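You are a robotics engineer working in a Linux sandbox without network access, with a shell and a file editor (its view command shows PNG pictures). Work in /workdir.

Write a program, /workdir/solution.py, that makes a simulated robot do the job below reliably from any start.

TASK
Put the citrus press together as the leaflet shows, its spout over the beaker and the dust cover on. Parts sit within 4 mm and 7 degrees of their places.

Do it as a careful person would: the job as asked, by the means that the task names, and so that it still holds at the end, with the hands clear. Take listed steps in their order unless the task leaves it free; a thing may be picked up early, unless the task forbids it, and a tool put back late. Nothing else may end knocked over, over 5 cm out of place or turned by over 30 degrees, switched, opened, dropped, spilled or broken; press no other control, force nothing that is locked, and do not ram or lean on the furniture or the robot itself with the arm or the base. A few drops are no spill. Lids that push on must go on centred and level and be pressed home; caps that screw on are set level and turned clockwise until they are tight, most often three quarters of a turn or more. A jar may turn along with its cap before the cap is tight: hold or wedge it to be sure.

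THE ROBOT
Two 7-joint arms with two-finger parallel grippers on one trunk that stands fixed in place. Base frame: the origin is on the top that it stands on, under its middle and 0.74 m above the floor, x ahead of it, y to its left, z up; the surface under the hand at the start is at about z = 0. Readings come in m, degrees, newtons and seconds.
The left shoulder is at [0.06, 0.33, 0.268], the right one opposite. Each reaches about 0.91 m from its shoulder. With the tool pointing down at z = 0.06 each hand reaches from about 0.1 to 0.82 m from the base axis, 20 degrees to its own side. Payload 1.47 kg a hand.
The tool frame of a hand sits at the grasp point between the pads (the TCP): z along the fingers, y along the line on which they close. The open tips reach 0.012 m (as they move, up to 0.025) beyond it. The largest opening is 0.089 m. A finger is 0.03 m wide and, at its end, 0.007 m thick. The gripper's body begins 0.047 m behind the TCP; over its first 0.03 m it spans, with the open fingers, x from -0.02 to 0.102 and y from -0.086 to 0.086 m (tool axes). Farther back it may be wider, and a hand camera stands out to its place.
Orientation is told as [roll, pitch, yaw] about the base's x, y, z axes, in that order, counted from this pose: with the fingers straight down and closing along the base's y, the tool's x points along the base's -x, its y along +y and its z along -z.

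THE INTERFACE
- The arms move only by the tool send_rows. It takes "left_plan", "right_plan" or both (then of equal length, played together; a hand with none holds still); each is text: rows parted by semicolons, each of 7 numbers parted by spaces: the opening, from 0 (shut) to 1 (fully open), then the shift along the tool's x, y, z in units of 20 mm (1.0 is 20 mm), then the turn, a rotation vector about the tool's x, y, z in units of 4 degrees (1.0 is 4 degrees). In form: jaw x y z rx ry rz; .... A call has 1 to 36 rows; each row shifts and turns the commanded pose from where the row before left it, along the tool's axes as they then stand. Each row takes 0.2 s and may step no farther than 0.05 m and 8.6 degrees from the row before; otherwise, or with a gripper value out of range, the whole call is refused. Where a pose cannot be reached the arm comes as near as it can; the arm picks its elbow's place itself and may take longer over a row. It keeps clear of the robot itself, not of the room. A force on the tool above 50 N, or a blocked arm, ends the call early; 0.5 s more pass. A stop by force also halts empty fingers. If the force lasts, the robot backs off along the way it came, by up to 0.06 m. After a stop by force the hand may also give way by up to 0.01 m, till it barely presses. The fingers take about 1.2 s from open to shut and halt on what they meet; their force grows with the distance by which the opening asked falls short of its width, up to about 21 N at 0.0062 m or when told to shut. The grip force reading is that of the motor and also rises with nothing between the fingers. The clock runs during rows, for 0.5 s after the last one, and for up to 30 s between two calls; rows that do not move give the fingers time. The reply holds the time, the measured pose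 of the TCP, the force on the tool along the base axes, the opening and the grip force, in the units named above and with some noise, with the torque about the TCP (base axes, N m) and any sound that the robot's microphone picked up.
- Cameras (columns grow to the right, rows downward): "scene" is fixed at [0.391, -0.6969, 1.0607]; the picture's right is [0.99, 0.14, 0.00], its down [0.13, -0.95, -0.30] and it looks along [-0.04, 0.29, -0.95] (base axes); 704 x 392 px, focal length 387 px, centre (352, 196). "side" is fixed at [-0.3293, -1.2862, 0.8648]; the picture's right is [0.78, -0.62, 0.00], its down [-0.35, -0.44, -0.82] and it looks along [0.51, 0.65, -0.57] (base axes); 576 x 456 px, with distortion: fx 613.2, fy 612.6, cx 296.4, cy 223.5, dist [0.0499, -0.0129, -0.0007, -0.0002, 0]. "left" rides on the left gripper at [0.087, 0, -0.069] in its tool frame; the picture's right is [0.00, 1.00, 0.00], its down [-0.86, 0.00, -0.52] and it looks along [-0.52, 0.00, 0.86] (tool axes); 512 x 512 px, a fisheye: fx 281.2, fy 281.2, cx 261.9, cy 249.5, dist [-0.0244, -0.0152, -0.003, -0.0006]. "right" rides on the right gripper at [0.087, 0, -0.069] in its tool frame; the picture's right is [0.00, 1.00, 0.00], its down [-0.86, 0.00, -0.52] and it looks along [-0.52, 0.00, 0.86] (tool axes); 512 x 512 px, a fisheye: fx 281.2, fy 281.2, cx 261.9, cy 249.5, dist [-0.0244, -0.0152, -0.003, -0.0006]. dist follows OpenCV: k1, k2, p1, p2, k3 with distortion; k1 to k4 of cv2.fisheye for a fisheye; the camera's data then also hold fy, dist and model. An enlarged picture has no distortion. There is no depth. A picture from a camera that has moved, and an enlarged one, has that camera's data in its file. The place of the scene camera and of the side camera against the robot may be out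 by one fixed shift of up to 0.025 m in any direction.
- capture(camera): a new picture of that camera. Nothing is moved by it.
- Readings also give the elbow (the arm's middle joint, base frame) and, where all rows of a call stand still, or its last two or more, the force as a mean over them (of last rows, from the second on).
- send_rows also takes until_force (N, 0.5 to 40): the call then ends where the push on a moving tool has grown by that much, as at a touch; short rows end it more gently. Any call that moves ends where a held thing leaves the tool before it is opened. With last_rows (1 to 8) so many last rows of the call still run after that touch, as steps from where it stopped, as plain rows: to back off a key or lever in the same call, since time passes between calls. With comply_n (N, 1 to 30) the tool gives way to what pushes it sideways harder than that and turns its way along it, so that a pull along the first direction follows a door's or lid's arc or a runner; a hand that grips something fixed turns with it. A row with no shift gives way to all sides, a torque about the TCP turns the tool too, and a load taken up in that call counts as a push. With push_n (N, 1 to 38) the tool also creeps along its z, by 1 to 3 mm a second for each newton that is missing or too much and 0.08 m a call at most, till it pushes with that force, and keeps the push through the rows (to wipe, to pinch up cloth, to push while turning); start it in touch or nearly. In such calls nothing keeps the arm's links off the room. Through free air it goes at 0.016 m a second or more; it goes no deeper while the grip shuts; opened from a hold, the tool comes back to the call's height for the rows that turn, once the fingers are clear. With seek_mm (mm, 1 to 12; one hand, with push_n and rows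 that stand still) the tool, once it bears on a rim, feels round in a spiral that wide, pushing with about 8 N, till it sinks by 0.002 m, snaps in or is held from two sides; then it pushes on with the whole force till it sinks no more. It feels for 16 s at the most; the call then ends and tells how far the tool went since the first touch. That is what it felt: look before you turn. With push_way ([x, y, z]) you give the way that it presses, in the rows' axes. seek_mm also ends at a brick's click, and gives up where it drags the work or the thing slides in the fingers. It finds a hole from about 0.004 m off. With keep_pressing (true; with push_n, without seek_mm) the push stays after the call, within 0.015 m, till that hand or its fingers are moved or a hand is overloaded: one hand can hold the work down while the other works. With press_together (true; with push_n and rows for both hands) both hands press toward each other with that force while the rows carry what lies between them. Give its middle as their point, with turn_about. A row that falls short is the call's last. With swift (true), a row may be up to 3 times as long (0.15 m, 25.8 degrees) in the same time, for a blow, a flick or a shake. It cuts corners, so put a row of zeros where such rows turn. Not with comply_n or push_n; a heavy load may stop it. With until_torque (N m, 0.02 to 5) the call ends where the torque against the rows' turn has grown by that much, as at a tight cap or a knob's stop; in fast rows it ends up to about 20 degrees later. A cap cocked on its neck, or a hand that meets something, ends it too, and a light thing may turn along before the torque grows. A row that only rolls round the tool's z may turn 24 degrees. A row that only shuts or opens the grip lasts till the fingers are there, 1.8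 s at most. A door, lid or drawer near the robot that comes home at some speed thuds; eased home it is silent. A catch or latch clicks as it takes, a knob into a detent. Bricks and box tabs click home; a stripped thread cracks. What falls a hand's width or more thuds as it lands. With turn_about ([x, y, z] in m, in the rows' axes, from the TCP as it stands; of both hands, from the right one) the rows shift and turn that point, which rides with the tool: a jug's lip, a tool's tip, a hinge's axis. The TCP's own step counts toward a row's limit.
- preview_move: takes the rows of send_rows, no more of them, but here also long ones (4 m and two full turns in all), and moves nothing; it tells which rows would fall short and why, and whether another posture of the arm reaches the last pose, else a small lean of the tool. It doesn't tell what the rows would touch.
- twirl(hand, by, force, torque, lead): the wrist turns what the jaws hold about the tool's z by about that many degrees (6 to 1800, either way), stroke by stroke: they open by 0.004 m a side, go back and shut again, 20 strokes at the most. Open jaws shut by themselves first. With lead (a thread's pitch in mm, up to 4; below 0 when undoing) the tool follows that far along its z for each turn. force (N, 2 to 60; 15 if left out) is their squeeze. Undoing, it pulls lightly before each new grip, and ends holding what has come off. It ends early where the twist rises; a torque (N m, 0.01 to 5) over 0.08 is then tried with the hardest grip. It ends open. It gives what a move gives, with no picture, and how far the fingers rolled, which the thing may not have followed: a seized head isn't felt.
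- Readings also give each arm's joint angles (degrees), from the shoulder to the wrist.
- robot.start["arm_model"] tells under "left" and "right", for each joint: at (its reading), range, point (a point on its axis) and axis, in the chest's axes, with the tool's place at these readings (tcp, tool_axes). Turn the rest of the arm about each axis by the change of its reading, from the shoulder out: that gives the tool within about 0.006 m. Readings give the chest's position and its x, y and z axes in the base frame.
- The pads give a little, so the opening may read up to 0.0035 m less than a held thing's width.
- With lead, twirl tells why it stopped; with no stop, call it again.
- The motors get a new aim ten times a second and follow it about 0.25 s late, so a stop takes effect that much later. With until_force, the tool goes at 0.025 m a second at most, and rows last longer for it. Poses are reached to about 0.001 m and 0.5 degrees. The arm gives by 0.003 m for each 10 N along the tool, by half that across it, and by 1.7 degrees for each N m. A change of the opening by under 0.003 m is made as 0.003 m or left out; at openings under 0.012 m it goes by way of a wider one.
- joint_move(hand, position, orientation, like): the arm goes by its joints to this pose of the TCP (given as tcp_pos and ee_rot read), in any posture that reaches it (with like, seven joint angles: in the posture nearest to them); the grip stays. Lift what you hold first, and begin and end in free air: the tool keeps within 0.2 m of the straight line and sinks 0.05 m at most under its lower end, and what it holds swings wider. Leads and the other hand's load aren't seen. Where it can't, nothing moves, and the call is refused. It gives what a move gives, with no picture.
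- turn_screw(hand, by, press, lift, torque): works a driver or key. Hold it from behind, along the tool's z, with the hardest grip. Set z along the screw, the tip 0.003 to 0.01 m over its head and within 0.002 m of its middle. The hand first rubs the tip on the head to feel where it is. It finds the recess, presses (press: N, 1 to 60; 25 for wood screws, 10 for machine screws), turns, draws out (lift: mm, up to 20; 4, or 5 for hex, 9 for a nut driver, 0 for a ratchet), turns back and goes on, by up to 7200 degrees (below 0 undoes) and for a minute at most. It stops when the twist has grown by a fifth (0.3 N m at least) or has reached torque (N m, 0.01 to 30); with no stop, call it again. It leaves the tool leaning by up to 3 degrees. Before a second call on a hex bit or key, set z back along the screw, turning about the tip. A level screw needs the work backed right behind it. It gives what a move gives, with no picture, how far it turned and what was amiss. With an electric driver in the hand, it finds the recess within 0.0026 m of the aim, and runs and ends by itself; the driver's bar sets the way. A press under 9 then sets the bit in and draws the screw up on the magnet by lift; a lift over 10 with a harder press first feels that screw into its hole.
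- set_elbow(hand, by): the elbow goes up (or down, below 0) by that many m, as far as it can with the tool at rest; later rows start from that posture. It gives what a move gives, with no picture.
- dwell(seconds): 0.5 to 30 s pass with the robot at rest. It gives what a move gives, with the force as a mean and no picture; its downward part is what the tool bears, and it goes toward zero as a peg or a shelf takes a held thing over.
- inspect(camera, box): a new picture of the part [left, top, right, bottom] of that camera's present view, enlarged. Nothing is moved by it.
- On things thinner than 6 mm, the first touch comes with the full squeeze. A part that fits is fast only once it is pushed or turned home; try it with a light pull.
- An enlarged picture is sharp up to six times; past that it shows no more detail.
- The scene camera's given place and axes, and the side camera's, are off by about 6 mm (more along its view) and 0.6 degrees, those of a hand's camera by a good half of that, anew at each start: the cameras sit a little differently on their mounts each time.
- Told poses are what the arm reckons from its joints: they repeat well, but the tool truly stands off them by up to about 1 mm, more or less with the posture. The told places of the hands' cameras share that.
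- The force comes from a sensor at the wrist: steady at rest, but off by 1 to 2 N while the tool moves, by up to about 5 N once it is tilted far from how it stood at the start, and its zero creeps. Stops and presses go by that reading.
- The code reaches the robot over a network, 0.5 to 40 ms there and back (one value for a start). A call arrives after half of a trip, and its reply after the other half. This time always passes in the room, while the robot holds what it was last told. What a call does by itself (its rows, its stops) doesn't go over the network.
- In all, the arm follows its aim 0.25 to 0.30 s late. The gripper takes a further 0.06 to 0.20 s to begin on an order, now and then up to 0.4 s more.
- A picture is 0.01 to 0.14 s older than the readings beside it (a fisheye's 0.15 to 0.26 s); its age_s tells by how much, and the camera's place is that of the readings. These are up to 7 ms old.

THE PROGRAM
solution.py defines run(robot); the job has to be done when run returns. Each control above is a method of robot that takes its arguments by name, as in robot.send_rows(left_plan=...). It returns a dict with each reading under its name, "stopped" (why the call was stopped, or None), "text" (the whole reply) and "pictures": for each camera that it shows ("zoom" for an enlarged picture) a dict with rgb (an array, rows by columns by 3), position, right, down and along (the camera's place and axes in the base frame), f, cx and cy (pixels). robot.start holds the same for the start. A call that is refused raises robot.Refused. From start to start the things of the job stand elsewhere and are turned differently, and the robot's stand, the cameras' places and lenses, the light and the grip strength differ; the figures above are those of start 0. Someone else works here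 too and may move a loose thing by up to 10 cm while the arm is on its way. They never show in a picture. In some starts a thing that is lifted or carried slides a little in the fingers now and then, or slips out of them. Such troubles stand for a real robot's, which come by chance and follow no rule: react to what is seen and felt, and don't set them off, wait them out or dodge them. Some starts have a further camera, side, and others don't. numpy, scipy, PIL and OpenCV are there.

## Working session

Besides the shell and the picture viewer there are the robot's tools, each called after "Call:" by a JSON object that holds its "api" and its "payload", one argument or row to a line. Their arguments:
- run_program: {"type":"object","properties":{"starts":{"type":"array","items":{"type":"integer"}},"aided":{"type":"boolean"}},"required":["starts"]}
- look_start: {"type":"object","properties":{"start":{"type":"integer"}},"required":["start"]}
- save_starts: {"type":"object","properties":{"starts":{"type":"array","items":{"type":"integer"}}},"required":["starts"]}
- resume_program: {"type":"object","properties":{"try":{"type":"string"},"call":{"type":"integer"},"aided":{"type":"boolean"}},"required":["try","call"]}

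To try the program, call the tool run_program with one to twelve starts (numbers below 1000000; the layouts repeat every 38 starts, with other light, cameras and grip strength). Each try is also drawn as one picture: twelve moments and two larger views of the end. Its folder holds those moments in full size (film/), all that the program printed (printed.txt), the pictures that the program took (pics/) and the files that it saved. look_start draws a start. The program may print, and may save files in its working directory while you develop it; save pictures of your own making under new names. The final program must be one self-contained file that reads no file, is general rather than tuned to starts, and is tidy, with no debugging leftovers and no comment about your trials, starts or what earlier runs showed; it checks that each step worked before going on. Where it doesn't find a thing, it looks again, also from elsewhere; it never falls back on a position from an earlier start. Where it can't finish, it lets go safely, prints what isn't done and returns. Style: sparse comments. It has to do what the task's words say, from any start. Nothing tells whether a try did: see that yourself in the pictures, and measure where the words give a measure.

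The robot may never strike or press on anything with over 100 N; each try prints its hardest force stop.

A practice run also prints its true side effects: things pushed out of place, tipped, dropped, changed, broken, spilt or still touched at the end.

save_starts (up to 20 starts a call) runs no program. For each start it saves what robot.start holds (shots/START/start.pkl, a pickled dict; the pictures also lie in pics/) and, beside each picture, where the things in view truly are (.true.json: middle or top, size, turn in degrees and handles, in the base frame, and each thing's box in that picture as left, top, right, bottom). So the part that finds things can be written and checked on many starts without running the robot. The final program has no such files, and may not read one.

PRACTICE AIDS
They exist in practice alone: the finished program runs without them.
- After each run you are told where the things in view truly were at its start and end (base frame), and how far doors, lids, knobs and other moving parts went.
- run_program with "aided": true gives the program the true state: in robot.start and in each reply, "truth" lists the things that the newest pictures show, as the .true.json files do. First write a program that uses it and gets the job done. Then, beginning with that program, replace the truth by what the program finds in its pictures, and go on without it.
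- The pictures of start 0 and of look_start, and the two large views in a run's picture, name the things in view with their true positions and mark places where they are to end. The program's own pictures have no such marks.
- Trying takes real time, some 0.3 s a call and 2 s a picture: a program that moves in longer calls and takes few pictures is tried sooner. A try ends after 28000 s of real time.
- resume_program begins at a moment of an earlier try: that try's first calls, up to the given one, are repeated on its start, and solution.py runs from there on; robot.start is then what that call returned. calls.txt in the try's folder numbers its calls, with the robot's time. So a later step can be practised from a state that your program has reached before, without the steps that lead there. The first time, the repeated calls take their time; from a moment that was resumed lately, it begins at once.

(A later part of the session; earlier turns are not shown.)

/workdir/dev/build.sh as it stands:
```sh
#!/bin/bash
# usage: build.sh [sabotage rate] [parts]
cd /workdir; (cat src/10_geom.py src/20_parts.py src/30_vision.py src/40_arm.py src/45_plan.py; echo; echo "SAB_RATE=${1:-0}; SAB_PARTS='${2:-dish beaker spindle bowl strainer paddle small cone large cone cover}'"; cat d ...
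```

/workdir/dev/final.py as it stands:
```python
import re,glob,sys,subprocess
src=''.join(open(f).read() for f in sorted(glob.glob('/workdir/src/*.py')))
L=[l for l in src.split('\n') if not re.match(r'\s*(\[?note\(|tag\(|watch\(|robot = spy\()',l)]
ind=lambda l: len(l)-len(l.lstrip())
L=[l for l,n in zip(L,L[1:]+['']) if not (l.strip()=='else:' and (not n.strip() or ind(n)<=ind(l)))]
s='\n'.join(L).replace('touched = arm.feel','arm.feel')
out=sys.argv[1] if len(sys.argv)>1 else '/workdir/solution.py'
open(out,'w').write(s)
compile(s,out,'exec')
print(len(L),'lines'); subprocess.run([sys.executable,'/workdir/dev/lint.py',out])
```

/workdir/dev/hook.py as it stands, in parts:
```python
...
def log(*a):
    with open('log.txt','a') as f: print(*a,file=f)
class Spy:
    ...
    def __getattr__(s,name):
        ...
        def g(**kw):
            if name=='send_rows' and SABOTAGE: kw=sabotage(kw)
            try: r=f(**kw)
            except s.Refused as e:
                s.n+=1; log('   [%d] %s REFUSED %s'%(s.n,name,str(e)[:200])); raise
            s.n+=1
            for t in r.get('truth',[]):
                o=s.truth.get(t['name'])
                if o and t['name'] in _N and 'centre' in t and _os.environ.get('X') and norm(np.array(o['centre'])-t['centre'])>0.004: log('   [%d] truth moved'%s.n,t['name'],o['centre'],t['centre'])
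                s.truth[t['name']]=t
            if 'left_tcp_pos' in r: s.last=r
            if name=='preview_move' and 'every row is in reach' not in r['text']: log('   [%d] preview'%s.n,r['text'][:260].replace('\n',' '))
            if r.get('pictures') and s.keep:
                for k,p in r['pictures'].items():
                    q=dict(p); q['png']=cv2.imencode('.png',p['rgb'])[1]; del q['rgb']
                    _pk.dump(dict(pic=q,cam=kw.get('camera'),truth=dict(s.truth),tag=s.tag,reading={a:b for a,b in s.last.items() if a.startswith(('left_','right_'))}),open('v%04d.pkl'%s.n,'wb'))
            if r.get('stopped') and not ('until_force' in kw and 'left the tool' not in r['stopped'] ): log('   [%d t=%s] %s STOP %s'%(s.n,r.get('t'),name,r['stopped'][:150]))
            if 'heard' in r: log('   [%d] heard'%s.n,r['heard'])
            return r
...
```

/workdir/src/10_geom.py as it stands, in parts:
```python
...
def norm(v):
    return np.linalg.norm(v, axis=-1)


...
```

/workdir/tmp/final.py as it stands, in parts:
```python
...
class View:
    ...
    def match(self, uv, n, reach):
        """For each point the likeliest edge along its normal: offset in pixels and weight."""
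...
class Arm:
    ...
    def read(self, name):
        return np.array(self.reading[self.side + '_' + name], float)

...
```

```bash
cd /workdir && cat src/45_plan.py; cat dev/mont.py; ls runs/032_start95/pics/*.png | tr '\n' ' '; cat runs/032_start95/pics/097_zoom.json
```

```text
# ---------------------------------------------------------------- planning

PARKING = 115
MAST_AND_COLUMNS = [(0, 0, 0.07, 2), *((*SHOULDER[s][:2], 0.07, 2) for s in SIDES)]
PARKED_ARM = {s: (*around(s, 0.075, OUTWARD[s] * (PARKING - 90), 0, 0)[:2, 3], 0.074, 2) for s in SIDES}
ROBOT_POSTS = {s: np.array([*MAST_AND_COLUMNS, PARKED_ARM[OTHER[s]]]) for s in SIDES}
# where the wrist's housing may be, whichever way the elbow points
WRIST = np.array([(WRIST_OFFSET * math.cos(a), WRIST_OFFSET * math.sin(a), -HAND_LENGTH, 0.05)
                  for a in np.arange(8) * np.pi / 4])
FAR_LIMIT = 0.725
CRUISE = 0.11
LEANS = (0, -12, 12, -24, 24, -35, 35)
Grip = collections.namedtuple('Grip', 'side tool width opening lean')


def grips_from_above(pinches, leans):
    """(grip, turns): the tool in the part's frame, with the pads' lowest corner at the pinch's floor."""
    for pinch, lean in itertools.product(pinches, leans):
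        R, side, width = DOWN @ turn('y', lean), -1 if lean > 0 else 1, pinch.width * MM
        beside = 15 * math.cos(math.radians(lean)) if pinch.y else max(15 - 0.45 * abs(lean), 2)
        shift = np.array([-side * beside, pinch.y, pinch.floor]) * MM - apply(R, [side * 0.015, 0, tip_reach(width)])
        yield Grip(None, frame(*shift) @ R, width, min(FULL_OPENING, width + pinch.spread * MM), lean), pinch.yaws


def grips_from_side(waist, leans):
    """The same, with the waist somewhere near the end of the pads."""
    width = waist.width * MM
    for lean, offset, depth in itertools.product(leans, (-8, 0, 8), (4, 8)):
        G = frame(z=waist.z * MM) @ DOWN @ turn('y', lean) @ frame(offset * MM, 0, depth * MM - tip_reach(width))
        yield Grip(None, G, width, width + 0.016, lean), ANY_WAY


def grounded(name, T):
    return lifted(T, -apply(T, SHAPES[name].points)[:, 2].min())


def tipped(name, grip):
    """The part on the table, tipped about the pinch so that a steeply leaning hand stays clear."""
    most = WAISTS[name].tip if name in WAISTS else 0
    tip = np.clip(grip.lean - np.clip(grip.lean, -35, 40), -most, most)
    return grounded(name, twist([0, 0, 0, *(-math.radians(tip) * grip.tool[:3, 1])])) if tip else np.eye(4)


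def load_balls(name, hold):
    P = SHAPES[name].points[::len(SHAPES[name].points) // 50 + 1]
    P = apply(hold, np.vstack([P, P[::2] * (0.5, 0.5, 1)]))
    return np.column_stack([P, np.full(len(P), 2 * MM)])


def post_distance(W, posts):
    if not len(posts):
        return np.full(W.shape[:-1], 1.0)
    out = np.hypot(W[..., 0, None] - posts[:, 0], W[..., 1, None] - posts[:, 1]) - posts[:, 2]
    up = W[..., 2, None] - posts[:, 3]
    return np.where((out > 0) & (up > 0), np.hypot(out, up), np.maximum(out, up)).min(-1)


def carried(poses, balls):
    poses = np.array(poses)
    return np.einsum('nij,mj->nmi', poses[:, :3, :3], balls[:, :3]) + poses[:, None, :3, 3]


def lowest(poses, balls):
    return (carried(poses, balls)[..., 2] - balls[:, 3]).min(1)


def cheapest(ways):
    return min((way[0] for way in ways), default=np.inf)


class Room:
    """What stands where: loose things in the robot's frame, fitted parts in that of the press's base."""

    def __init__(self):
        self.loose, self.fitted, self.easels, self.clutter = {}, {}, [], np.zeros((0, 2))
        self.span, self.refused = (0.0, 0.0), []

    def pose(self, name):
        return self.loose['base'] @ self.fitted[name] if name in self.fitted else self.loose[name]

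    def poses(self, without=()):
        return {n: self.pose(n) for n in (*self.loose, *self.fitted) if n not in without}

    def bodies(self, without=()):
        return [(SHAPES[n], T) for n, T in self.poses(without).items()]

    def seat(self, name):
        return self.loose['base'] @ seat_of(name)

    def press(self):
        return ['base', *self.fitted]

    def assembly(self):
        return Group([(SHAPES['base'], np.eye(4)), *((SHAPES[n], T) for n, T in self.fitted.items())])

    def posts(self, without=()):
        """Upright cylinders (x, y, radius, top) that cover the things on the table."""
        posts = [(*p, 0.007, 0.09) for p in self.clutter]
        for name, T in self.poses(without).items():
            if name in POSTS and tilt_of(T) < 8:
                posts += [(*apply(T, [x * MM, y * MM, 0])[:2], r * MM, T[2, 3] + top * MM)
                          for x, y, r, top in POSTS[name]]
            else:
                P, middle = apply(T, SHAPES[name].points), apply(T, SHAPES[name].middle)
                posts.append((*middle[:2], norm(P[:, :2] - middle[:2]).max(), P[:, 2].max()))
        return np.array(posts).reshape(-1, 4)

    def relief(self, name):
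        """Posts as above, but thin ones that follow the form of what is close to the part."""
        p = self.loose[name][:3, 3]
        near = {n: T for n, T in self.poses([name]).items() if norm(T[:2, 3] - p[:2]) < 0.17}
        G = grid(p - 0.3, p + 0.3, 3 * MM).reshape(-1, 3)
        eye = np.array([*p[:2], 20])
        far = norm(G - eye)
        top = eye[2] * (1 - depth_to([(SHAPES[n], T) for n, T in near.items()], eye, (G - eye) / far[:, None]) / far)
        thin = np.column_stack([G[:, :2], np.full(len(G), 1.5 * MM), top])
        return np.vstack([self.posts([name, *near]), thin[top > 0]])

    def over_things(self, poses, balls, posts):
        """For each pose, the room between the balls and the posts or the easels."""
        W = carried(poses, balls)
        near = ((posts[:, :2] > W.min((0, 1))[:2] - 0.15) & (posts[:, :2] < W.max((0, 1))[:2] + 0.15)).all(1)
        d = post_distance(W, posts[near])
        for easel in self.easels:
            x, y, z = np.moveaxis(apply(inv(easel), W), -1, 0)
            out = np.stack([abs(x) - 0.215, np.maximum(z - 0.268, 0.5 * z - 0.866 * y - 0.006)], -1)
            d = np.minimum(d, np.where((out > 0).all(-1), norm(out), out.max(-1)))
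        return (d - balls[:, 3]).min(1)

    def beside_walls(self, side, poses, balls):
        W = carried(poses, balls)
        return (np.minimum(post_distance(W, ROBOT_POSTS[side]), FAR_LIMIT - W[..., 0]) - balls[:, 3]).min(1)

    def costs(self, side, poses, opening, rise, posts):
        """How awkward it is for the hand to come down to each pose from the given height above it."""
        cost = np.array([max(strain(side, T), strain(side, backed(T, rise))) + abs(T[2, 1]) * 4
                         if T[2, 2] < -0.3 and abs(T[2, 1]) < 0.65 else np.inf for T in poses])
        able, balls = np.flatnonzero(np.isfinite(cost)), gripper_balls(opening)
        if len(able):
            ends = [poses[i] for i in able]
            room = np.minimum(self.beside_walls(side, ends, balls), lowest(ends, balls[LINKS]))
            for dz in (0, 0.015, 0.04) if max(abs(T[2, 1]) for T in ends) > 0.08 else (0,):
                way = [backed(T, dz) for T in ends]
                room = np.minimum(room, self.over_things(way, balls, posts[posts[:, 3] > lowest(way, balls).min()]))
            cramped = 4 * ramp(room, 0.004, 0) + 2 * ramp(room, 0.025, 0) ** 2 + 0.3 * ramp(room, 0.06, 0)
            cost[able] += np.where(room > 0, cramped, np.inf)
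            steep = [i for i in able if poses[i][2, 2] > -0.8 and np.isfinite(cost[i])]
            if steep:
                W = carried([poses[i] for i in steep], WRIST)
                room = (np.minimum(post_distance(W, posts), W[..., 2]) - WRIST[:, 3]).min(1)
                cost[steep] += 5 * ramp(room, 0.005, -0.04)
        for U in (U for s, U in self.refused if s == side):
            for i in able:
                near, angle = ramp(norm(poses[i][:2, 3] - U[:2, 3]), 0.16, 0.08), gap(poses[i], U)[1]
                cost[i] += near * (0.3 + 1.2 * ramp(angle, 50, 10) + 4 * (angle < 5))
        return cost

    def seat_costs(self, side, name, poses, width):
        rise = (SEATS[name].entry - SEATS[name].z) * MM + 0.025
        posts = self.posts([name, 'dish'] if SEATS[name].y else [name, *self.press()])
        turns = (0, 50, 100) if name == 'small cone' else (0,)
        return np.max([self.costs(side, [spun(T, a) for T in poses], width + 0.01, rise, posts) for a in turns], 0)

    def takes(self, name, start, posts, kinds):
        """For each hand and kind of grip that can take the part at start: its grips by their turn, with their costs."""
        for kind, yaws in kinds:
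            balls = gripper_balls(kind.width)
            if (norm(apply(kind.tool, balls[PALM, None, :3]) - SHAPES[name].points) < balls[PALM, 3:]).any():
                continue
            level = math.degrees(math.atan2(start[2, 1], start[2, 0])) if yaws is ANY_WAY and tilt_of(start) > 5 else 0
            tools = [frame(yaw=level + yaw) @ kind.tool for yaw in yaws]
            poses = [start @ T for T in tools]
            slant = abs(kind.lean) + np.array([tilt_of(T @ DOWN) for T in poses])
            askew = (name == 'paddle') * abs(wrap(np.array(yaws), 180))
            clear = lowest(poses, balls[FINGERS]) > 1.5 * MM
            extra = np.where(clear, (slant + askew) / 50 + 0.5 * (kind.opening > 0.08), np.inf)
            for side in SIDES if np.isfinite(extra).any() else ():
                cost = extra + self.costs(side, poses, kind.opening, CRUISE, posts)
                grips = {yaw: (c, kind._replace(side=side, tool=T))
                         for yaw, c, T in zip(yaws, cost, tools) if np.isfinite(c)}
                if grips:
                    yield kind._replace(side=side), grips

    def put_costs(self, grip, places, posts):
        poses = [T @ grip.tool for T in places]
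        clear = lowest(poses, gripper_balls(grip.width)[FINGERS]) > MM
        return np.where(clear, self.costs(grip.side, poses, grip.width + 0.012, CRUISE, posts), np.inf)

    def ways_to_seat(self, name, start, posts):
        period = SEATS[name].period // 15
        for kind, grips in self.takes(name, start, posts, grips_from_above(PINCHES[name], LEANS[:3])):
            tools = [self.seat(name) @ frame(yaw=a) @ kind.tool for a in ANY_WAY]
            put = self.seat_costs(kind.side, name, tools, kind.width)
            for yaw, (cost, grip) in grips.items():
                yield cost + put[yaw // 15 % period::period].min(), grip, None

    def ways_to_stand(self, name, start, posts, spots):
        """Ways to stand the part on one of the (cost, spot) places."""
        others = self.posts([name])
        kinds = [*grips_from_above(PINCHES[name] + SPARE_PINCHES.get(name, []), LEANS)] if tilt_of(start) < 80 else []
        if name in WAISTS and tilt_of(start) > 45:
            kinds += grips_from_side(WAISTS[name], (-120, -75, -65, -55, -45, 45, 55, 65, 75, 85, 140))
        for kind, grips in self.takes(name, start, posts, kinds):
            rests = np.array([frame(yaw=a) for a in ANY_WAY]) @ tipped(name, kind)
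            put, spot = min(((self.put_costs(kind, spot @ rests, others).min() + further, spot)
                             for further, spot in spots), key=lambda p: p[0], default=(np.inf, None))
            yield from ((cost + put + 1.5, grip, spot) for cost, grip in grips.values())

    def ways_to_lay(self, name, start, posts, spots):
        """Ways to lay a fallen part down again, turned so that it can be stood up from there."""
        others, lying = self.posts([name]), grounded(name, frame(*-apply(start, SHAPES[name].middle)) @ start)
        places = [spot @ frame(yaw=yaw) @ lying for _, spot in spots[:4] for yaw in range(0, 360, 60)]
        onward = np.array([cheapest(self.ways_to_stand(name, T, others, spots[:1])) for T in places])
        leans = np.round(tilt_of(start) + np.array([-24, 0, 24]))
        for _, grips in self.takes(name, start, posts, grips_from_side(WAISTS[name], [*leans, *-leans])):
            cost, grip = min(grips.values(), key=lambda g: g[0])
            put = self.put_costs(grip, places, others) + onward
            yield cost + put.min(), grip, places[np.argmin(put)]

    def free_spots(self, name, near):
        """Bare places on the table, the roomy ones between the press and the given pose first."""
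        G = grid((0.16, self.span[0]), (0.52, self.span[1]), 0.02).reshape(-1, 3)
        ball = np.array([[0, 0, 0, norm(SHAPES[name].points[:, :2]).max()]])
        poses = [frame(*p) for p in G]
        posts = np.vstack([self.posts([name]), np.add(MAST_AND_COLUMNS, (0, 0, 0.11, 0))])
        room = self.over_things(poses, ball, posts + (0, 0, 0, 1))
        cost = 3 * ramp(room, 0.06, 0.01) + 2 * norm(G - self.loose['base'][:3, 3]) + 2 * norm(G - near[:3, 3])
        spots = []
        for i in np.argsort(cost):
            if room[i] > 0.015 and all(norm(G[i] - T[:3, 3]) > 0.07 for T in spots):
                spots.append(poses[i])
        return spots

    def ways(self, name, handicap, aside):
        """(cost, grip, place), best first: straight to the seat with no place, or to a place to go on from."""
        start, others = self.loose[name], self.posts([name])
        posts = others if stands(start) else self.relief(name)
        ways = [] if aside or tilt_of(start) > 4 else [*self.ways_to_seat(name, start, posts)]
        if cheapest(ways) > 2.5 + 3 * (not stands(start)):
            spots = [(min(cheapest(self.ways_to_seat(name, T, others)), 6), T)
                     for T in self.free_spots(name, start)[:6]]
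            ways += self.ways_to_stand(name, start, posts, spots)
            if cheapest(ways) > 8 and name in WAISTS and tilt_of(start) > 60:
                ways += self.ways_to_lay(name, start, posts, spots)
        return sorted((w for w in ways if np.isfinite(w[0])), key=lambda w: w[0] + handicap[w[1].side])

    def course(self, side, A, B, balls):
        """Poses from A to B that go round the robot, or None."""
        courses = [[A, B]]
        if gap(A, B)[0] > 0.08 or gap(A, B)[1] > 20:
            a, b = drawn_in(side, A), drawn_in(side, B)
            courses = [[A, *out, a, b, *back, B] for out, back in itertools.product(*(
                ([], [frame(0.1) @ T], [frame(0.18) @ T]) for T in (A, B)))] + courses
        least = min(0, self.beside_walls(side, [A, B], balls).min()) - MM
        for margin in (0, 0.007):
            for stops in courses:
                poses = [A] + [T for a, b in zip(stops, stops[1:]) if max(gap(a, b)) > 1e-3 for T in sweep(side, a, b)]
                if self.beside_walls(side, poses, balls).min() > least - margin:
                    return poses
        return None

    def route(self, side, A, B, balls):
        """Poses from A to B that rise first and pass over everything, or None."""
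        poses = self.course(side, A, B, balls)
        if not poses:
            return None
        posts, z = self.posts(), np.array([T[2, 3] for T in poses])
        need = np.maximum(z + CRUISE - lowest(poses, balls), min(A[2, 3], B[2, 3]))
        for _ in range(40):
            tight = self.over_things([lifted(T, dz) for T, dz in zip(poses, need - z)], balls, posts) < 0.018
            need += 0.01 * tight
            if not tight.any():
                break
        need = np.maximum(need, z)
        need = np.minimum(np.maximum.accumulate(need), np.maximum.accumulate(need[::-1])[::-1])
        steps = abs(np.subtract.outer(np.arange(len(z)), np.arange(len(z))))
        need = (need - 0.016 * np.maximum(steps - 1, 0)).max(1)
        poses = [lifted(T, dz) for T, dz in zip(poses, need - z)]
        return poses[:1] + poses + poses[-1:] + [B]
import sys
from PIL import Image, ImageDraw
def mont(files,out,cols=3,size=None):
    ims=[Image.open(f).convert('RGB') for f in files]
    if size: 
        for im in ims: im.thumbnail((size,size))
    w=max(i.width for i in ims); h=max(i.height for i in ims)
    W=Image.new('RGB',(w*cols,h*((len(ims)+cols-1)//cols)))
    for k,(im,f) in enumerate(zip(ims,files)):
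        ImageDraw.Draw(im).text((3,3),f.split('/')[-1][:-4],fill='yellow'); W.paste(im,((k%cols)*w,(k//cols)*h))
    W.save(out)
if __name__=='__main__':
    mont(sys.argv[4:],sys.argv[1],int(sys.argv[2]),int(sys.argv[3]))
runs/032_start95/pics/000_left.png runs/032_start95/pics/000_right.png runs/032_start95/pics/000_scene.png runs/032_start95/pics/000_side.png runs/032_start95/pics/001_left.png runs/032_start95/pics/002_right.png runs/032_start95/pics/011_left.png runs/032_start95/pics/014_left.png runs/032_start95/pics/018_left.png runs/032_start95/pics/024_right.png runs/032_start95/pics/027_right.png runs/032_start95/pics/031_right.png runs/032_start95/pics/037_zoom.png runs/032_start95/pics/041_zoom.png runs/032_start95/pics/044_zoom.png runs/032_start95/pics/048_zoom.png runs/032_start95/pics/051_zoom.png runs/032_start95/pics/060_zoom.png runs/032_start95/pics/062_zoom.png runs/032_start95/pics/067_zoom.png runs/032_start95/pics/073_zoom.png runs/032_start95/pics/075_zoom.png runs/032_start95/pics/081_zoom.png runs/032_start95/pics/090_zoom.png runs/032_start95/pics/092_zoom.png runs/032_start95/pics/097_zoom.png runs/032_start95/pics/106_right.png runs/032_start95/pics/109_right.png runs/032_start95/pics/113_right.png runs/032_start95/pics/119_left.png runs/032_start95/pics/122_left.png runs/032_start95/pics/125_left.png runs/032_start95/pics/133_right.png runs/032_start95/pics/137_right.png runs/032_start95/pics/140_right.png runs/032_start95/pics/148_zoom.png runs/032_start95/pics/150_zoom.png runs/032_start95/pics/155_zoom.png runs/032_start95/pics/160_zoom.png runs/032_start95/pics/162_zoom.png runs/032_start95/pics/168_zoom.png runs/032_start95/pics/176_zoom.png runs/032_start95/pics/178_zoom.png runs/032_start95/pics/182_zoom.png runs/032_start95/pics/188_zoom.png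 runs/032_start95/pics/190_zoom.png runs/032_start95/pics/198_zoom.png runs/032_start95/pics/208_zoom.png runs/032_start95/pics/211_zoom.png runs/032_start95/pics/214_zoom.png runs/032_start95/pics/218_zoom.png runs/032_start95/pics/221_zoom.png runs/032_start95/pics/226_zoom.png runs/032_start95/pics/228_zoom.png runs/032_start95/pics/235_left.png runs/032_start95/pics/238_left.png runs/032_start95/pics/241_left.png runs/032_start95/pics/247_right.png runs/032_start95/pics/250_right.png runs/032_start95/pics/253_right.png runs/032_start95/pics/261_left.png runs/032_start95/pics/264_left.png runs/032_start95/pics/267_left.png runs/032_start95/pics/277_zoom.png runs/032_start95/pics/279_zoom.png runs/032_start95/pics/284_zoom.png runs/032_start95/pics/290_zoom.png runs/032_start95/pics/292_zoom.png runs/032_start95/pics/299_zoom.png runs/032_start95/pics/306_zoom.png runs/032_start95/pics/308_zoom.png runs/032_start95/pics/312_zoom.png runs/032_start95/pics/318_zoom.png runs/032_start95/pics/320_zoom.png runs/032_start95/pics/325_zoom.png runs/032_start95/pics/335_zoom.png runs/032_start95/pics/337_zoom.png runs/032_start95/pics/341_zoom.png runs/032_start95/pics/347_zoom.png runs/032_start95/pics/349_zoom.png runs/032_start95/pics/354_zoom.png runs/032_start95/pics/361_zoom.png runs/032_start95/pics/363_zoom.png runs/032_start95/pics/368_zoom.png runs/032_start95/pics/373_zoom.png runs/032_start95/pics/375_zoom.png runs/032_start95/pics/388_zoom.png runs/032_start95/pics/397_zoom.png runs/032_start95/pics/399_zoom.png runs/032_start95/pics/403_zoom.png runs/032_start95/pics/409_zoom.png runs/032_start95/pics/411_zoom.png runs/032_start95/pics/416_zoom.png runs/032_start95/pics/423_zoom.png runs/032_start95/pics/425_zoom.png runs/032_start95/pics/429_zoom.png runs/032_start95/pics/435_zoom.png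 runs/032_start95/pics/437_zoom.png runs/032_start95/pics/442_zoom.png runs/032_start95/pics/449_right.png runs/032_start95/pics/452_right.png runs/032_start95/pics/455_right.png {"position": [0.5316, -0.3223, 0.1331], "right": [-0.7053, -0.7089, 0.0003], "down": [-0.606, 0.6032, 0.5187], "along": [-0.3678, 0.3657, -0.855], "f": 461.4, "cx": 235.3, "cy": 142.0, "age_s": 0.229}
```

```bash
cd /workdir && cat > solution.py <<'E'
def run(robot):
    print(robot.start.get('stopped'))
    print(robot.start.get('text', '')[:900])
E
```

```text
(no output)
```

Call:
{"api": "resume_program", "payload": {
  "try": "032_start95",
  "call": 170
}}

```text
start 95: the program ran to its end; ended at 280 s after 0 calls; force stops 0; side effects: none; picture: runs/034_start95/film.png
truly, at the start (base frame, m): citrus press base middle [0.424, 0.056, 0.057], turned -88.0 degrees; drip dish middle [0.211, 0.022, 0.01], turned 49.0 degrees; juice beaker middle [0.469, -0.263, 0.033], turned 141.0 degrees; drive spindle middle [0.293, 0.106, 0.027], turned -170.0 degrees; spouted juice bowl middle [0.505, 0.27, 0.023], turned 92.0 degrees; pulp strainer middle [0.271, 0.274, 0.015], turned 42.0 degrees; pulp paddle middle [0.239, -0.235, 0.006], turned -128.0 degrees; small reamer cone middle [0.272, -0.116, 0.019], turned 100.0 degrees; large reamer cone middle [0.35, -0.275, 0.024], turned -3.0 degrees; dust cover middle [0.448, -0.124, 0.043], turned -91.0 degrees; leaflet middle [0.631, -0.256, 0.133], turned -90.0 degrees; oregano pot middle [0.425, 0.43, 0.043], turned -85.0 degrees; paprika pot middle [0.335, 0.43, 0.043], turned -82.0 degrees
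truly, at the end (base frame, m): citrus press base middle [0.424, 0.056, 0.057], turned -88.0 degrees; drip dish middle [0.362, 0.053, 0.016], turned 127.0 degrees; juice beaker middle [0.362, 0.055, 0.043], turned 93.0 degrees; drive spindle middle [0.464, 0.058, 0.13], turned 92.0 degrees; spouted juice bowl middle [0.505, 0.27, 0.023], turned 92.0 degrees; pulp strainer middle [0.271, 0.274, 0.015], turned 42.0 degrees; pulp paddle middle [0.239, -0.235, 0.006], turned -128.0 degrees; small reamer cone middle [0.272, -0.116, 0.019], turned 100.0 degrees; large reamer cone middle [0.35, -0.275, 0.024], turned -3.0 degrees; dust cover middle [0.448, -0.124, 0.043], turned -91.0 degrees; leaflet middle [0.631, -0.256, 0.133], turned -90.0 degrees; oregano pot middle [0.425, 0.43, 0.043], turned -85.0 degrees; paprika pot middle [0.335, 0.43, 0.043], turned -82.0 degrees
truly, parts that move: brown mailer left back ear turns from 90 (shut) to 0 (open) degrees: 0 at the start, 0 to 0 on the way, 0 at the end; brown mailer left inner wall turns from 90 (shut) to 0 (open) degrees: 0 at the start, 0 to 0 on the way, 0 at the end; brown mailer left lid wing turns from 90 (shut) to 0 (open) degrees: 0 at the start, 0 to 0 on the way, 0 at the end; brown mailer left wall top turns from 90 (shut) to 0 (open) degrees: 0 at the start, 0 to 0 on the way, 0 at the end; brown mailer left outer wall turns from 90 (shut) to 0 (open) degrees: -0 at the start, -0 to -0 on the way, -0 at the end
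None
t: 280.2
left_tcp_pos: [-0.1766, 0.8373, 0.3499]
left_ee_rot: [0.1, 0.2, -65.1]
left_ft_force: [0.0, 0.2, 0.0]
left_mean force: [-0.03, 0.29, -0.01]
left_wrist_torque: [-0.04, 0.0, -0.01]
left_gripper_width: 0.0889
left_grip_force: 0.1
left_joint angles: [-112.2, 17.4, -3.7, 74.8, 1.2, 87.6, -0.9]
left_elbow: [0.0051, 0.4559, 0.5321]
right_tcp_pos: [0.4641, 0.0586, 0.2296]
right_ee_rot: [0.1, 0.0, -178.0]
right_ft_force: [0.0, -0.1, -0.1]
right_mean force: [-0.12, -0.35, 0.13]
right_wrist_torque: [0.02, -0.01, 0.0]
right_gripper_width: 0.0213
right_grip_force: 0.1
right_joint angles: [32.1, 17.9, 13.8, 94.3, -4.6, 68.4, 44.9]
right_elbow: [0.171, -0.246, 0.531]
right joints allow a turn about the tool's z of: [130.0, -250.0]
chest position: [-0.0001, 0.0, 0.268]
chest axes: [[1.0, 0.0, 0.0], [0.0, 1.0, 0.0], [0.0, 0.0, 1.0]]
```

Call:
{"api": "resume_program", "payload": {
  "try": "032_start95",
  "call": 416
}}

```text
start 95: the program ran to its end; ended at 699 s after 0 calls; force stops 0; side effects: none; picture: runs/035_start95/film.png
truly, at the start (base frame, m): citrus press base middle [0.424, 0.056, 0.057], turned -88.0 degrees; drip dish middle [0.211, 0.022, 0.01], turned 49.0 degrees; juice beaker middle [0.469, -0.263, 0.033], turned 141.0 degrees; drive spindle middle [0.293, 0.106, 0.027], turned -170.0 degrees; spouted juice bowl middle [0.505, 0.27, 0.023], turned 92.0 degrees; pulp strainer middle [0.271, 0.274, 0.015], turned 42.0 degrees; pulp paddle middle [0.239, -0.235, 0.006], turned -128.0 degrees; small reamer cone middle [0.272, -0.116, 0.019], turned 100.0 degrees; large reamer cone middle [0.35, -0.275, 0.024], turned -3.0 degrees; dust cover middle [0.448, -0.124, 0.043], turned -91.0 degrees; leaflet middle [0.631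, -0.256, 0.133], turned -90.0 degrees; oregano pot middle [0.425, 0.43, 0.043], turned -85.0 degrees; paprika pot middle [0.335, 0.43, 0.043], turned -82.0 degrees
truly, at the end (base frame, m): citrus press base middle [0.424, 0.056, 0.057], turned -88.0 degrees; drip dish middle [0.362, 0.053, 0.016], turned 127.0 degrees; juice beaker middle [0.362, 0.055, 0.043], turned 93.0 degrees; drive spindle middle [0.464, 0.057, 0.129], turned 93.0 degrees; spouted juice bowl middle [0.446, 0.059, 0.121], turned -95.0 degrees; pulp strainer middle [0.465, 0.057, 0.144], turned 15.0 degrees; pulp paddle middle [0.464, 0.057, 0.14], turned 92.0 degrees; small reamer cone middle [0.465, 0.057, 0.165], turned 95.0 degrees; large reamer cone middle [0.465, 0.058, 0.173], turned 30.0 degrees; dust cover middle [0.465, 0.057, 0.186], turned -74.0 degrees
truly, parts that move: brown mailer front wall turns from 90 (shut) to 0 (open) degrees: 0 at the start, 0 to 0 on the way, 0 at the end; brown mailer right front ear turns from 90 (shut) to 0 (open) degrees: -0 at the start, -0 to -0 on the way, -0 at the end; brown mailer left front ear turns from 90 (shut) to 0 (open) degrees: -0 at the start, -0 to -0 on the way, -0 at the end; brown mailer left back ear turns from 90 (shut) to 0 (open) degrees: 0 at the start, 0 to 0 on the way, 0 at the end; brown mailer left inner wall turns from 90 (shut) to 0 (open) degrees: 0 at the start, 0 to 0 on the way, 0 at the end; brown mailer left lid wing turns from 90 (shut) to 0 (open) degrees: 0 at the start, 0 to 0 on the way, 0 at the end; brown mailer left wall top turns from 90 (shut) to 0 (open) degrees: 0 at the start, 0 to 0 on the way, 0 at the end; brown mailer left outer wall turns from 90 (shut) to 0 (open) degrees: -0 at the start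, -0 to -0 on the way, -0 at the end
None
t: 698.7
left_tcp_pos: [-0.1767, 0.8372, 0.3501]
left_ee_rot: [0.0, 0.2, -65.0]
left_ft_force: [0.1, 0.2, 0.1]
left_mean force: [0.05, 0.19, 0.11]
left_wrist_torque: [-0.02, 0.01, -0.02]
left_gripper_width: 0.0507
left_grip_force: 0.1
left_joint angles: [-111.7, 17.5, -4.3, 74.7, 1.3, 87.7, -0.9]
left_elbow: [0.0051, 0.4569, 0.5321]
right_tcp_pos: [0.3941, 0.0554, 0.3304]
right_ee_rot: [0.1, 0.3, -20.8]
right_ft_force: [0.2, 0.2, -0.1]
right_mean force: [-0.04, -0.17, 0.28]
right_wrist_torque: [-0.01, 0.04, 0.0]
right_gripper_width: 0.0889
right_grip_force: 0.1
right_joint angles: [27.3, 6.7, 23.3, 92.7, -2.4, 81.2, -108.4]
right_elbow: [0.123, -0.274, 0.553]
right joints allow a turn about the tool's z of: [280.0, -60.0]
chest position: [-0.0001, 0.0, 0.268]
chest axes: [[1.0, 0.0, 0.0], [0.0, 1.0, 0.0], [0.0, 0.0, 1.0]]
```

```bash
cd /workdir && python3 dev/final.py; wc -l runs/034_start95/calls.txt runs/035_start95/calls.txt; head -3 runs/035_start95/calls.txt; python3 - <<'E'
import re
def rd(p): return [(int(l.split()[0]),float(l.split()[1]),l.split()[3]) for l in open(p) if re.match(r'\d+ [\d.]+ s',l)]
a=rd('runs/032_start95/calls.txt'); b=rd('runs/035_start95/calls.txt')
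for i in range(1,min(len(a),len(b))):
    da=a[i][1]-a[i-1][1]; db=b[i][1]-b[i-1][1]
    if abs(da-db)>0.25: print(a[i],round(da,1),round(db,1))
E
```

```text
1903 lines
  170 runs/034_start95/calls.txt
  416 runs/035_start95/calls.txt
  586 total
1 0.0 s capture
2 0.1 s capture
3 1.4 s send_rows
(175, 289.3, 'send_rows') 1.7 0.9
(212, 339.3, 'joint_move') 2.1 2.9
(213, 340.3, 'send_rows') 1.0 1.7
(223, 364.2, 'joint_move') 12.5 11.7
(224, 365.9, 'send_rows') 1.7 1.0
(225, 369.3, 'joint_move') 3.4 4.0
(226, 370.2, 'send_rows') 0.9 1.7
(238, 406.2, 'joint_move') 3.6 4.0
(239, 407.2, 'send_rows') 1.0 1.7
(240, 411.3, 'joint_move') 4.1 4.6
(260, 450.1, 'send_rows') 7.7 7.2
(286, 490.8, 'send_rows') 6.0 5.0
(292, 501.0, 'joint_move') 3.8 4.5
(293, 502.0, 'send_rows') 1.0 1.7
(294, 506.8, 'joint_move') 4.8 8.0
(295, 508.3, 'send_rows') 1.5 1.8
(328, 559.1, 'send_rows') 1.6 1.9
(342, 578.2, 'send_rows') 1.7 2.8
(344, 582.4, 'send_rows') 2.8 1.5
(351, 594.8, 'joint_move') 4.3 3.9
(378, 639.6, 'joint_move') 1.4 2.0
(379, 640.5, 'send_rows') 0.9 1.7
(397, 665.7, 'send_rows') 4.4 3.8
```

```bash
cd /workdir && P=runs/032_start95/pics; python3 dev/mont.py tmp/m.png 5 300 $P/090_zoom.png $P/092_zoom.png $P/097_zoom.png $P/148_zoom.png $P/150_zoom.png $P/155_zoom.png $P/160_zoom.png $P/162_zoom.png $P/168_zoom.png $P/188_zoom.png $P/190_zoom.png $P/198_zoom.png $P/226_zoom.png $P/228_zoom.png $P/277_zoom.png $P/279_zoom.png $P/284_zoom.png $P/290_zoom.png $P/292_zoom.png $P/299_zoom.png
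```

```text
(no output)
```

View /workdir/tmp/m.png

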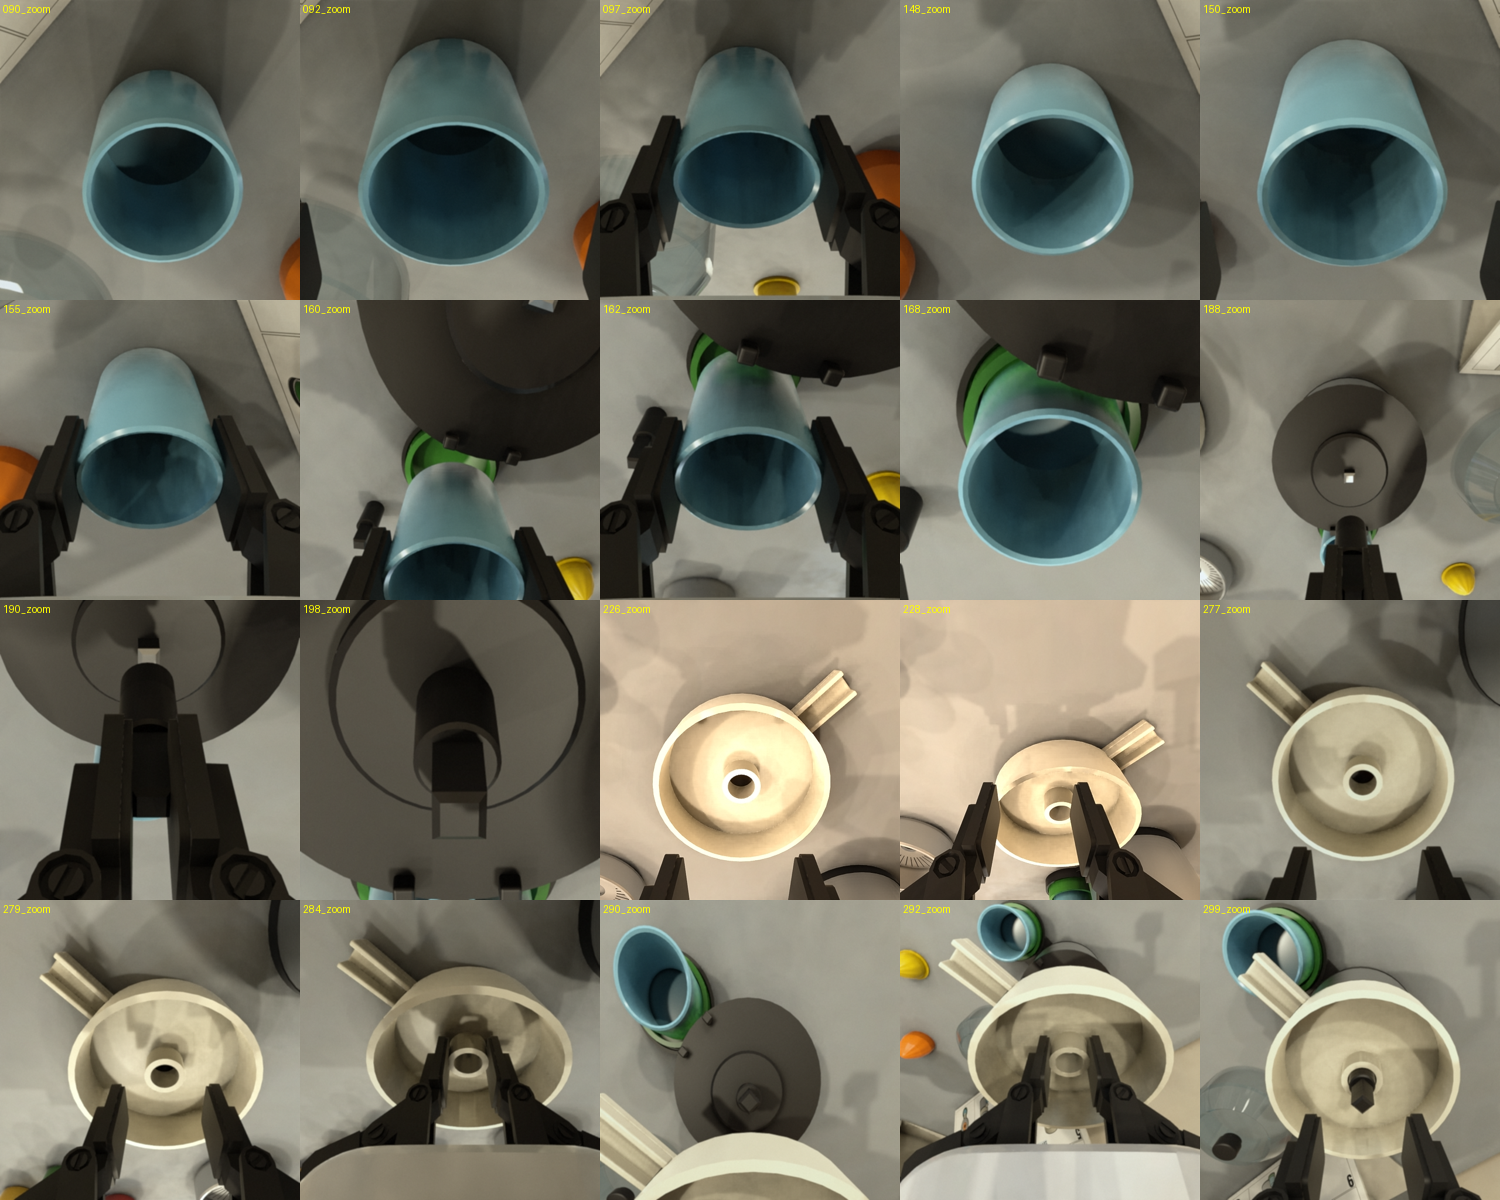

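```bash
cd /workdir && cat runs/*/log.txt | grep STOP | sed -E 's/\[[0-9]+ t=[0-9.]+\]//; s/[0-9.]+/N/g' | sort | uniq -c | sort -rn | head -20; grep -l "STOP.*force" runs/*/log.txt; df -h . | tail -1
```

```text
     16     send_rows STOP stopped in row N (right hand): it sank and bears again, or is held from two sides; the commanded pose is now the measured one
     15     send_rows STOP stopped in row N (right hand): the held thing left the tool; the commanded pose is now the measured one
      5     send_rows STOP stopped in row N (left hand): the held thing left the tool; the commanded pose is now the measured one
      5     send_rows STOP stopped in row N (left hand): it sank and bears again, or is held from two sides; the commanded pose is now the measured one
      4     send_rows STOP stopped in row N (right hand): the force on the tool changed by as much as was asked; the commanded pose now lies on the row's line, as far along as 
      4     send_rows STOP stopped in row N (left hand): the force on the tool changed by as much as was asked; the commanded pose now lies on the row's line, as far along as th
      3     send_rows STOP stopped in row N (left hand): the force on the tool changed by as much as was asked; the commanded pose now lies on the row's line, as far along as t
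      2     send_rows STOP stopped in row N (right hand): the force on the tool changed by as much as was asked; the commanded pose now lies on the row's line, as far along as t
      2     send_rows STOP stopped in row N (right hand): the arm was blocked (hand on something outside); the commanded pose is now the measured one
      1     send_rows STOP stopped in row N (right hand): the force on the tool passed its limit at N N (the readings are from after the stop); the commanded pose is now the me
runs/012_start4/log.txt
runs/012_start6/log.txt
runs/015_start13/log.txt
/dev/vda        252G  5.3G   76G   7% /
```

```bash
cd /workdir && python3 - <<'E'
p='dev/hook.py'; s=open(p).read()
old="""            if r.get('stopped') and not ('until_force' in kw and 'left the tool' not in r['stopped'] ): log("""
new="""            for sd in ('left','right'):
                if name in ('send_rows','joint_move') and norm(np.array(r.get(sd+'_ft_force',[0,0,0]),float))>14: log('   [%d t=%s] NOTE force'%(s.n,r.get('t')),name,sd,r[sd+'_ft_force'],[k for k in kw if 'plan' not in k],r[sd+'_tcp_pos'])
            if r.get('stopped') and not ('until_force' in kw and 'as much as was asked' in r['stopped'] ): log("""
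if old in s:
    s=s.replace(old,new); open(p,'w').write(s)
print('NOTE force' in s)
E
dev/build.sh 0
```

```text
True
2022 solution.py
```

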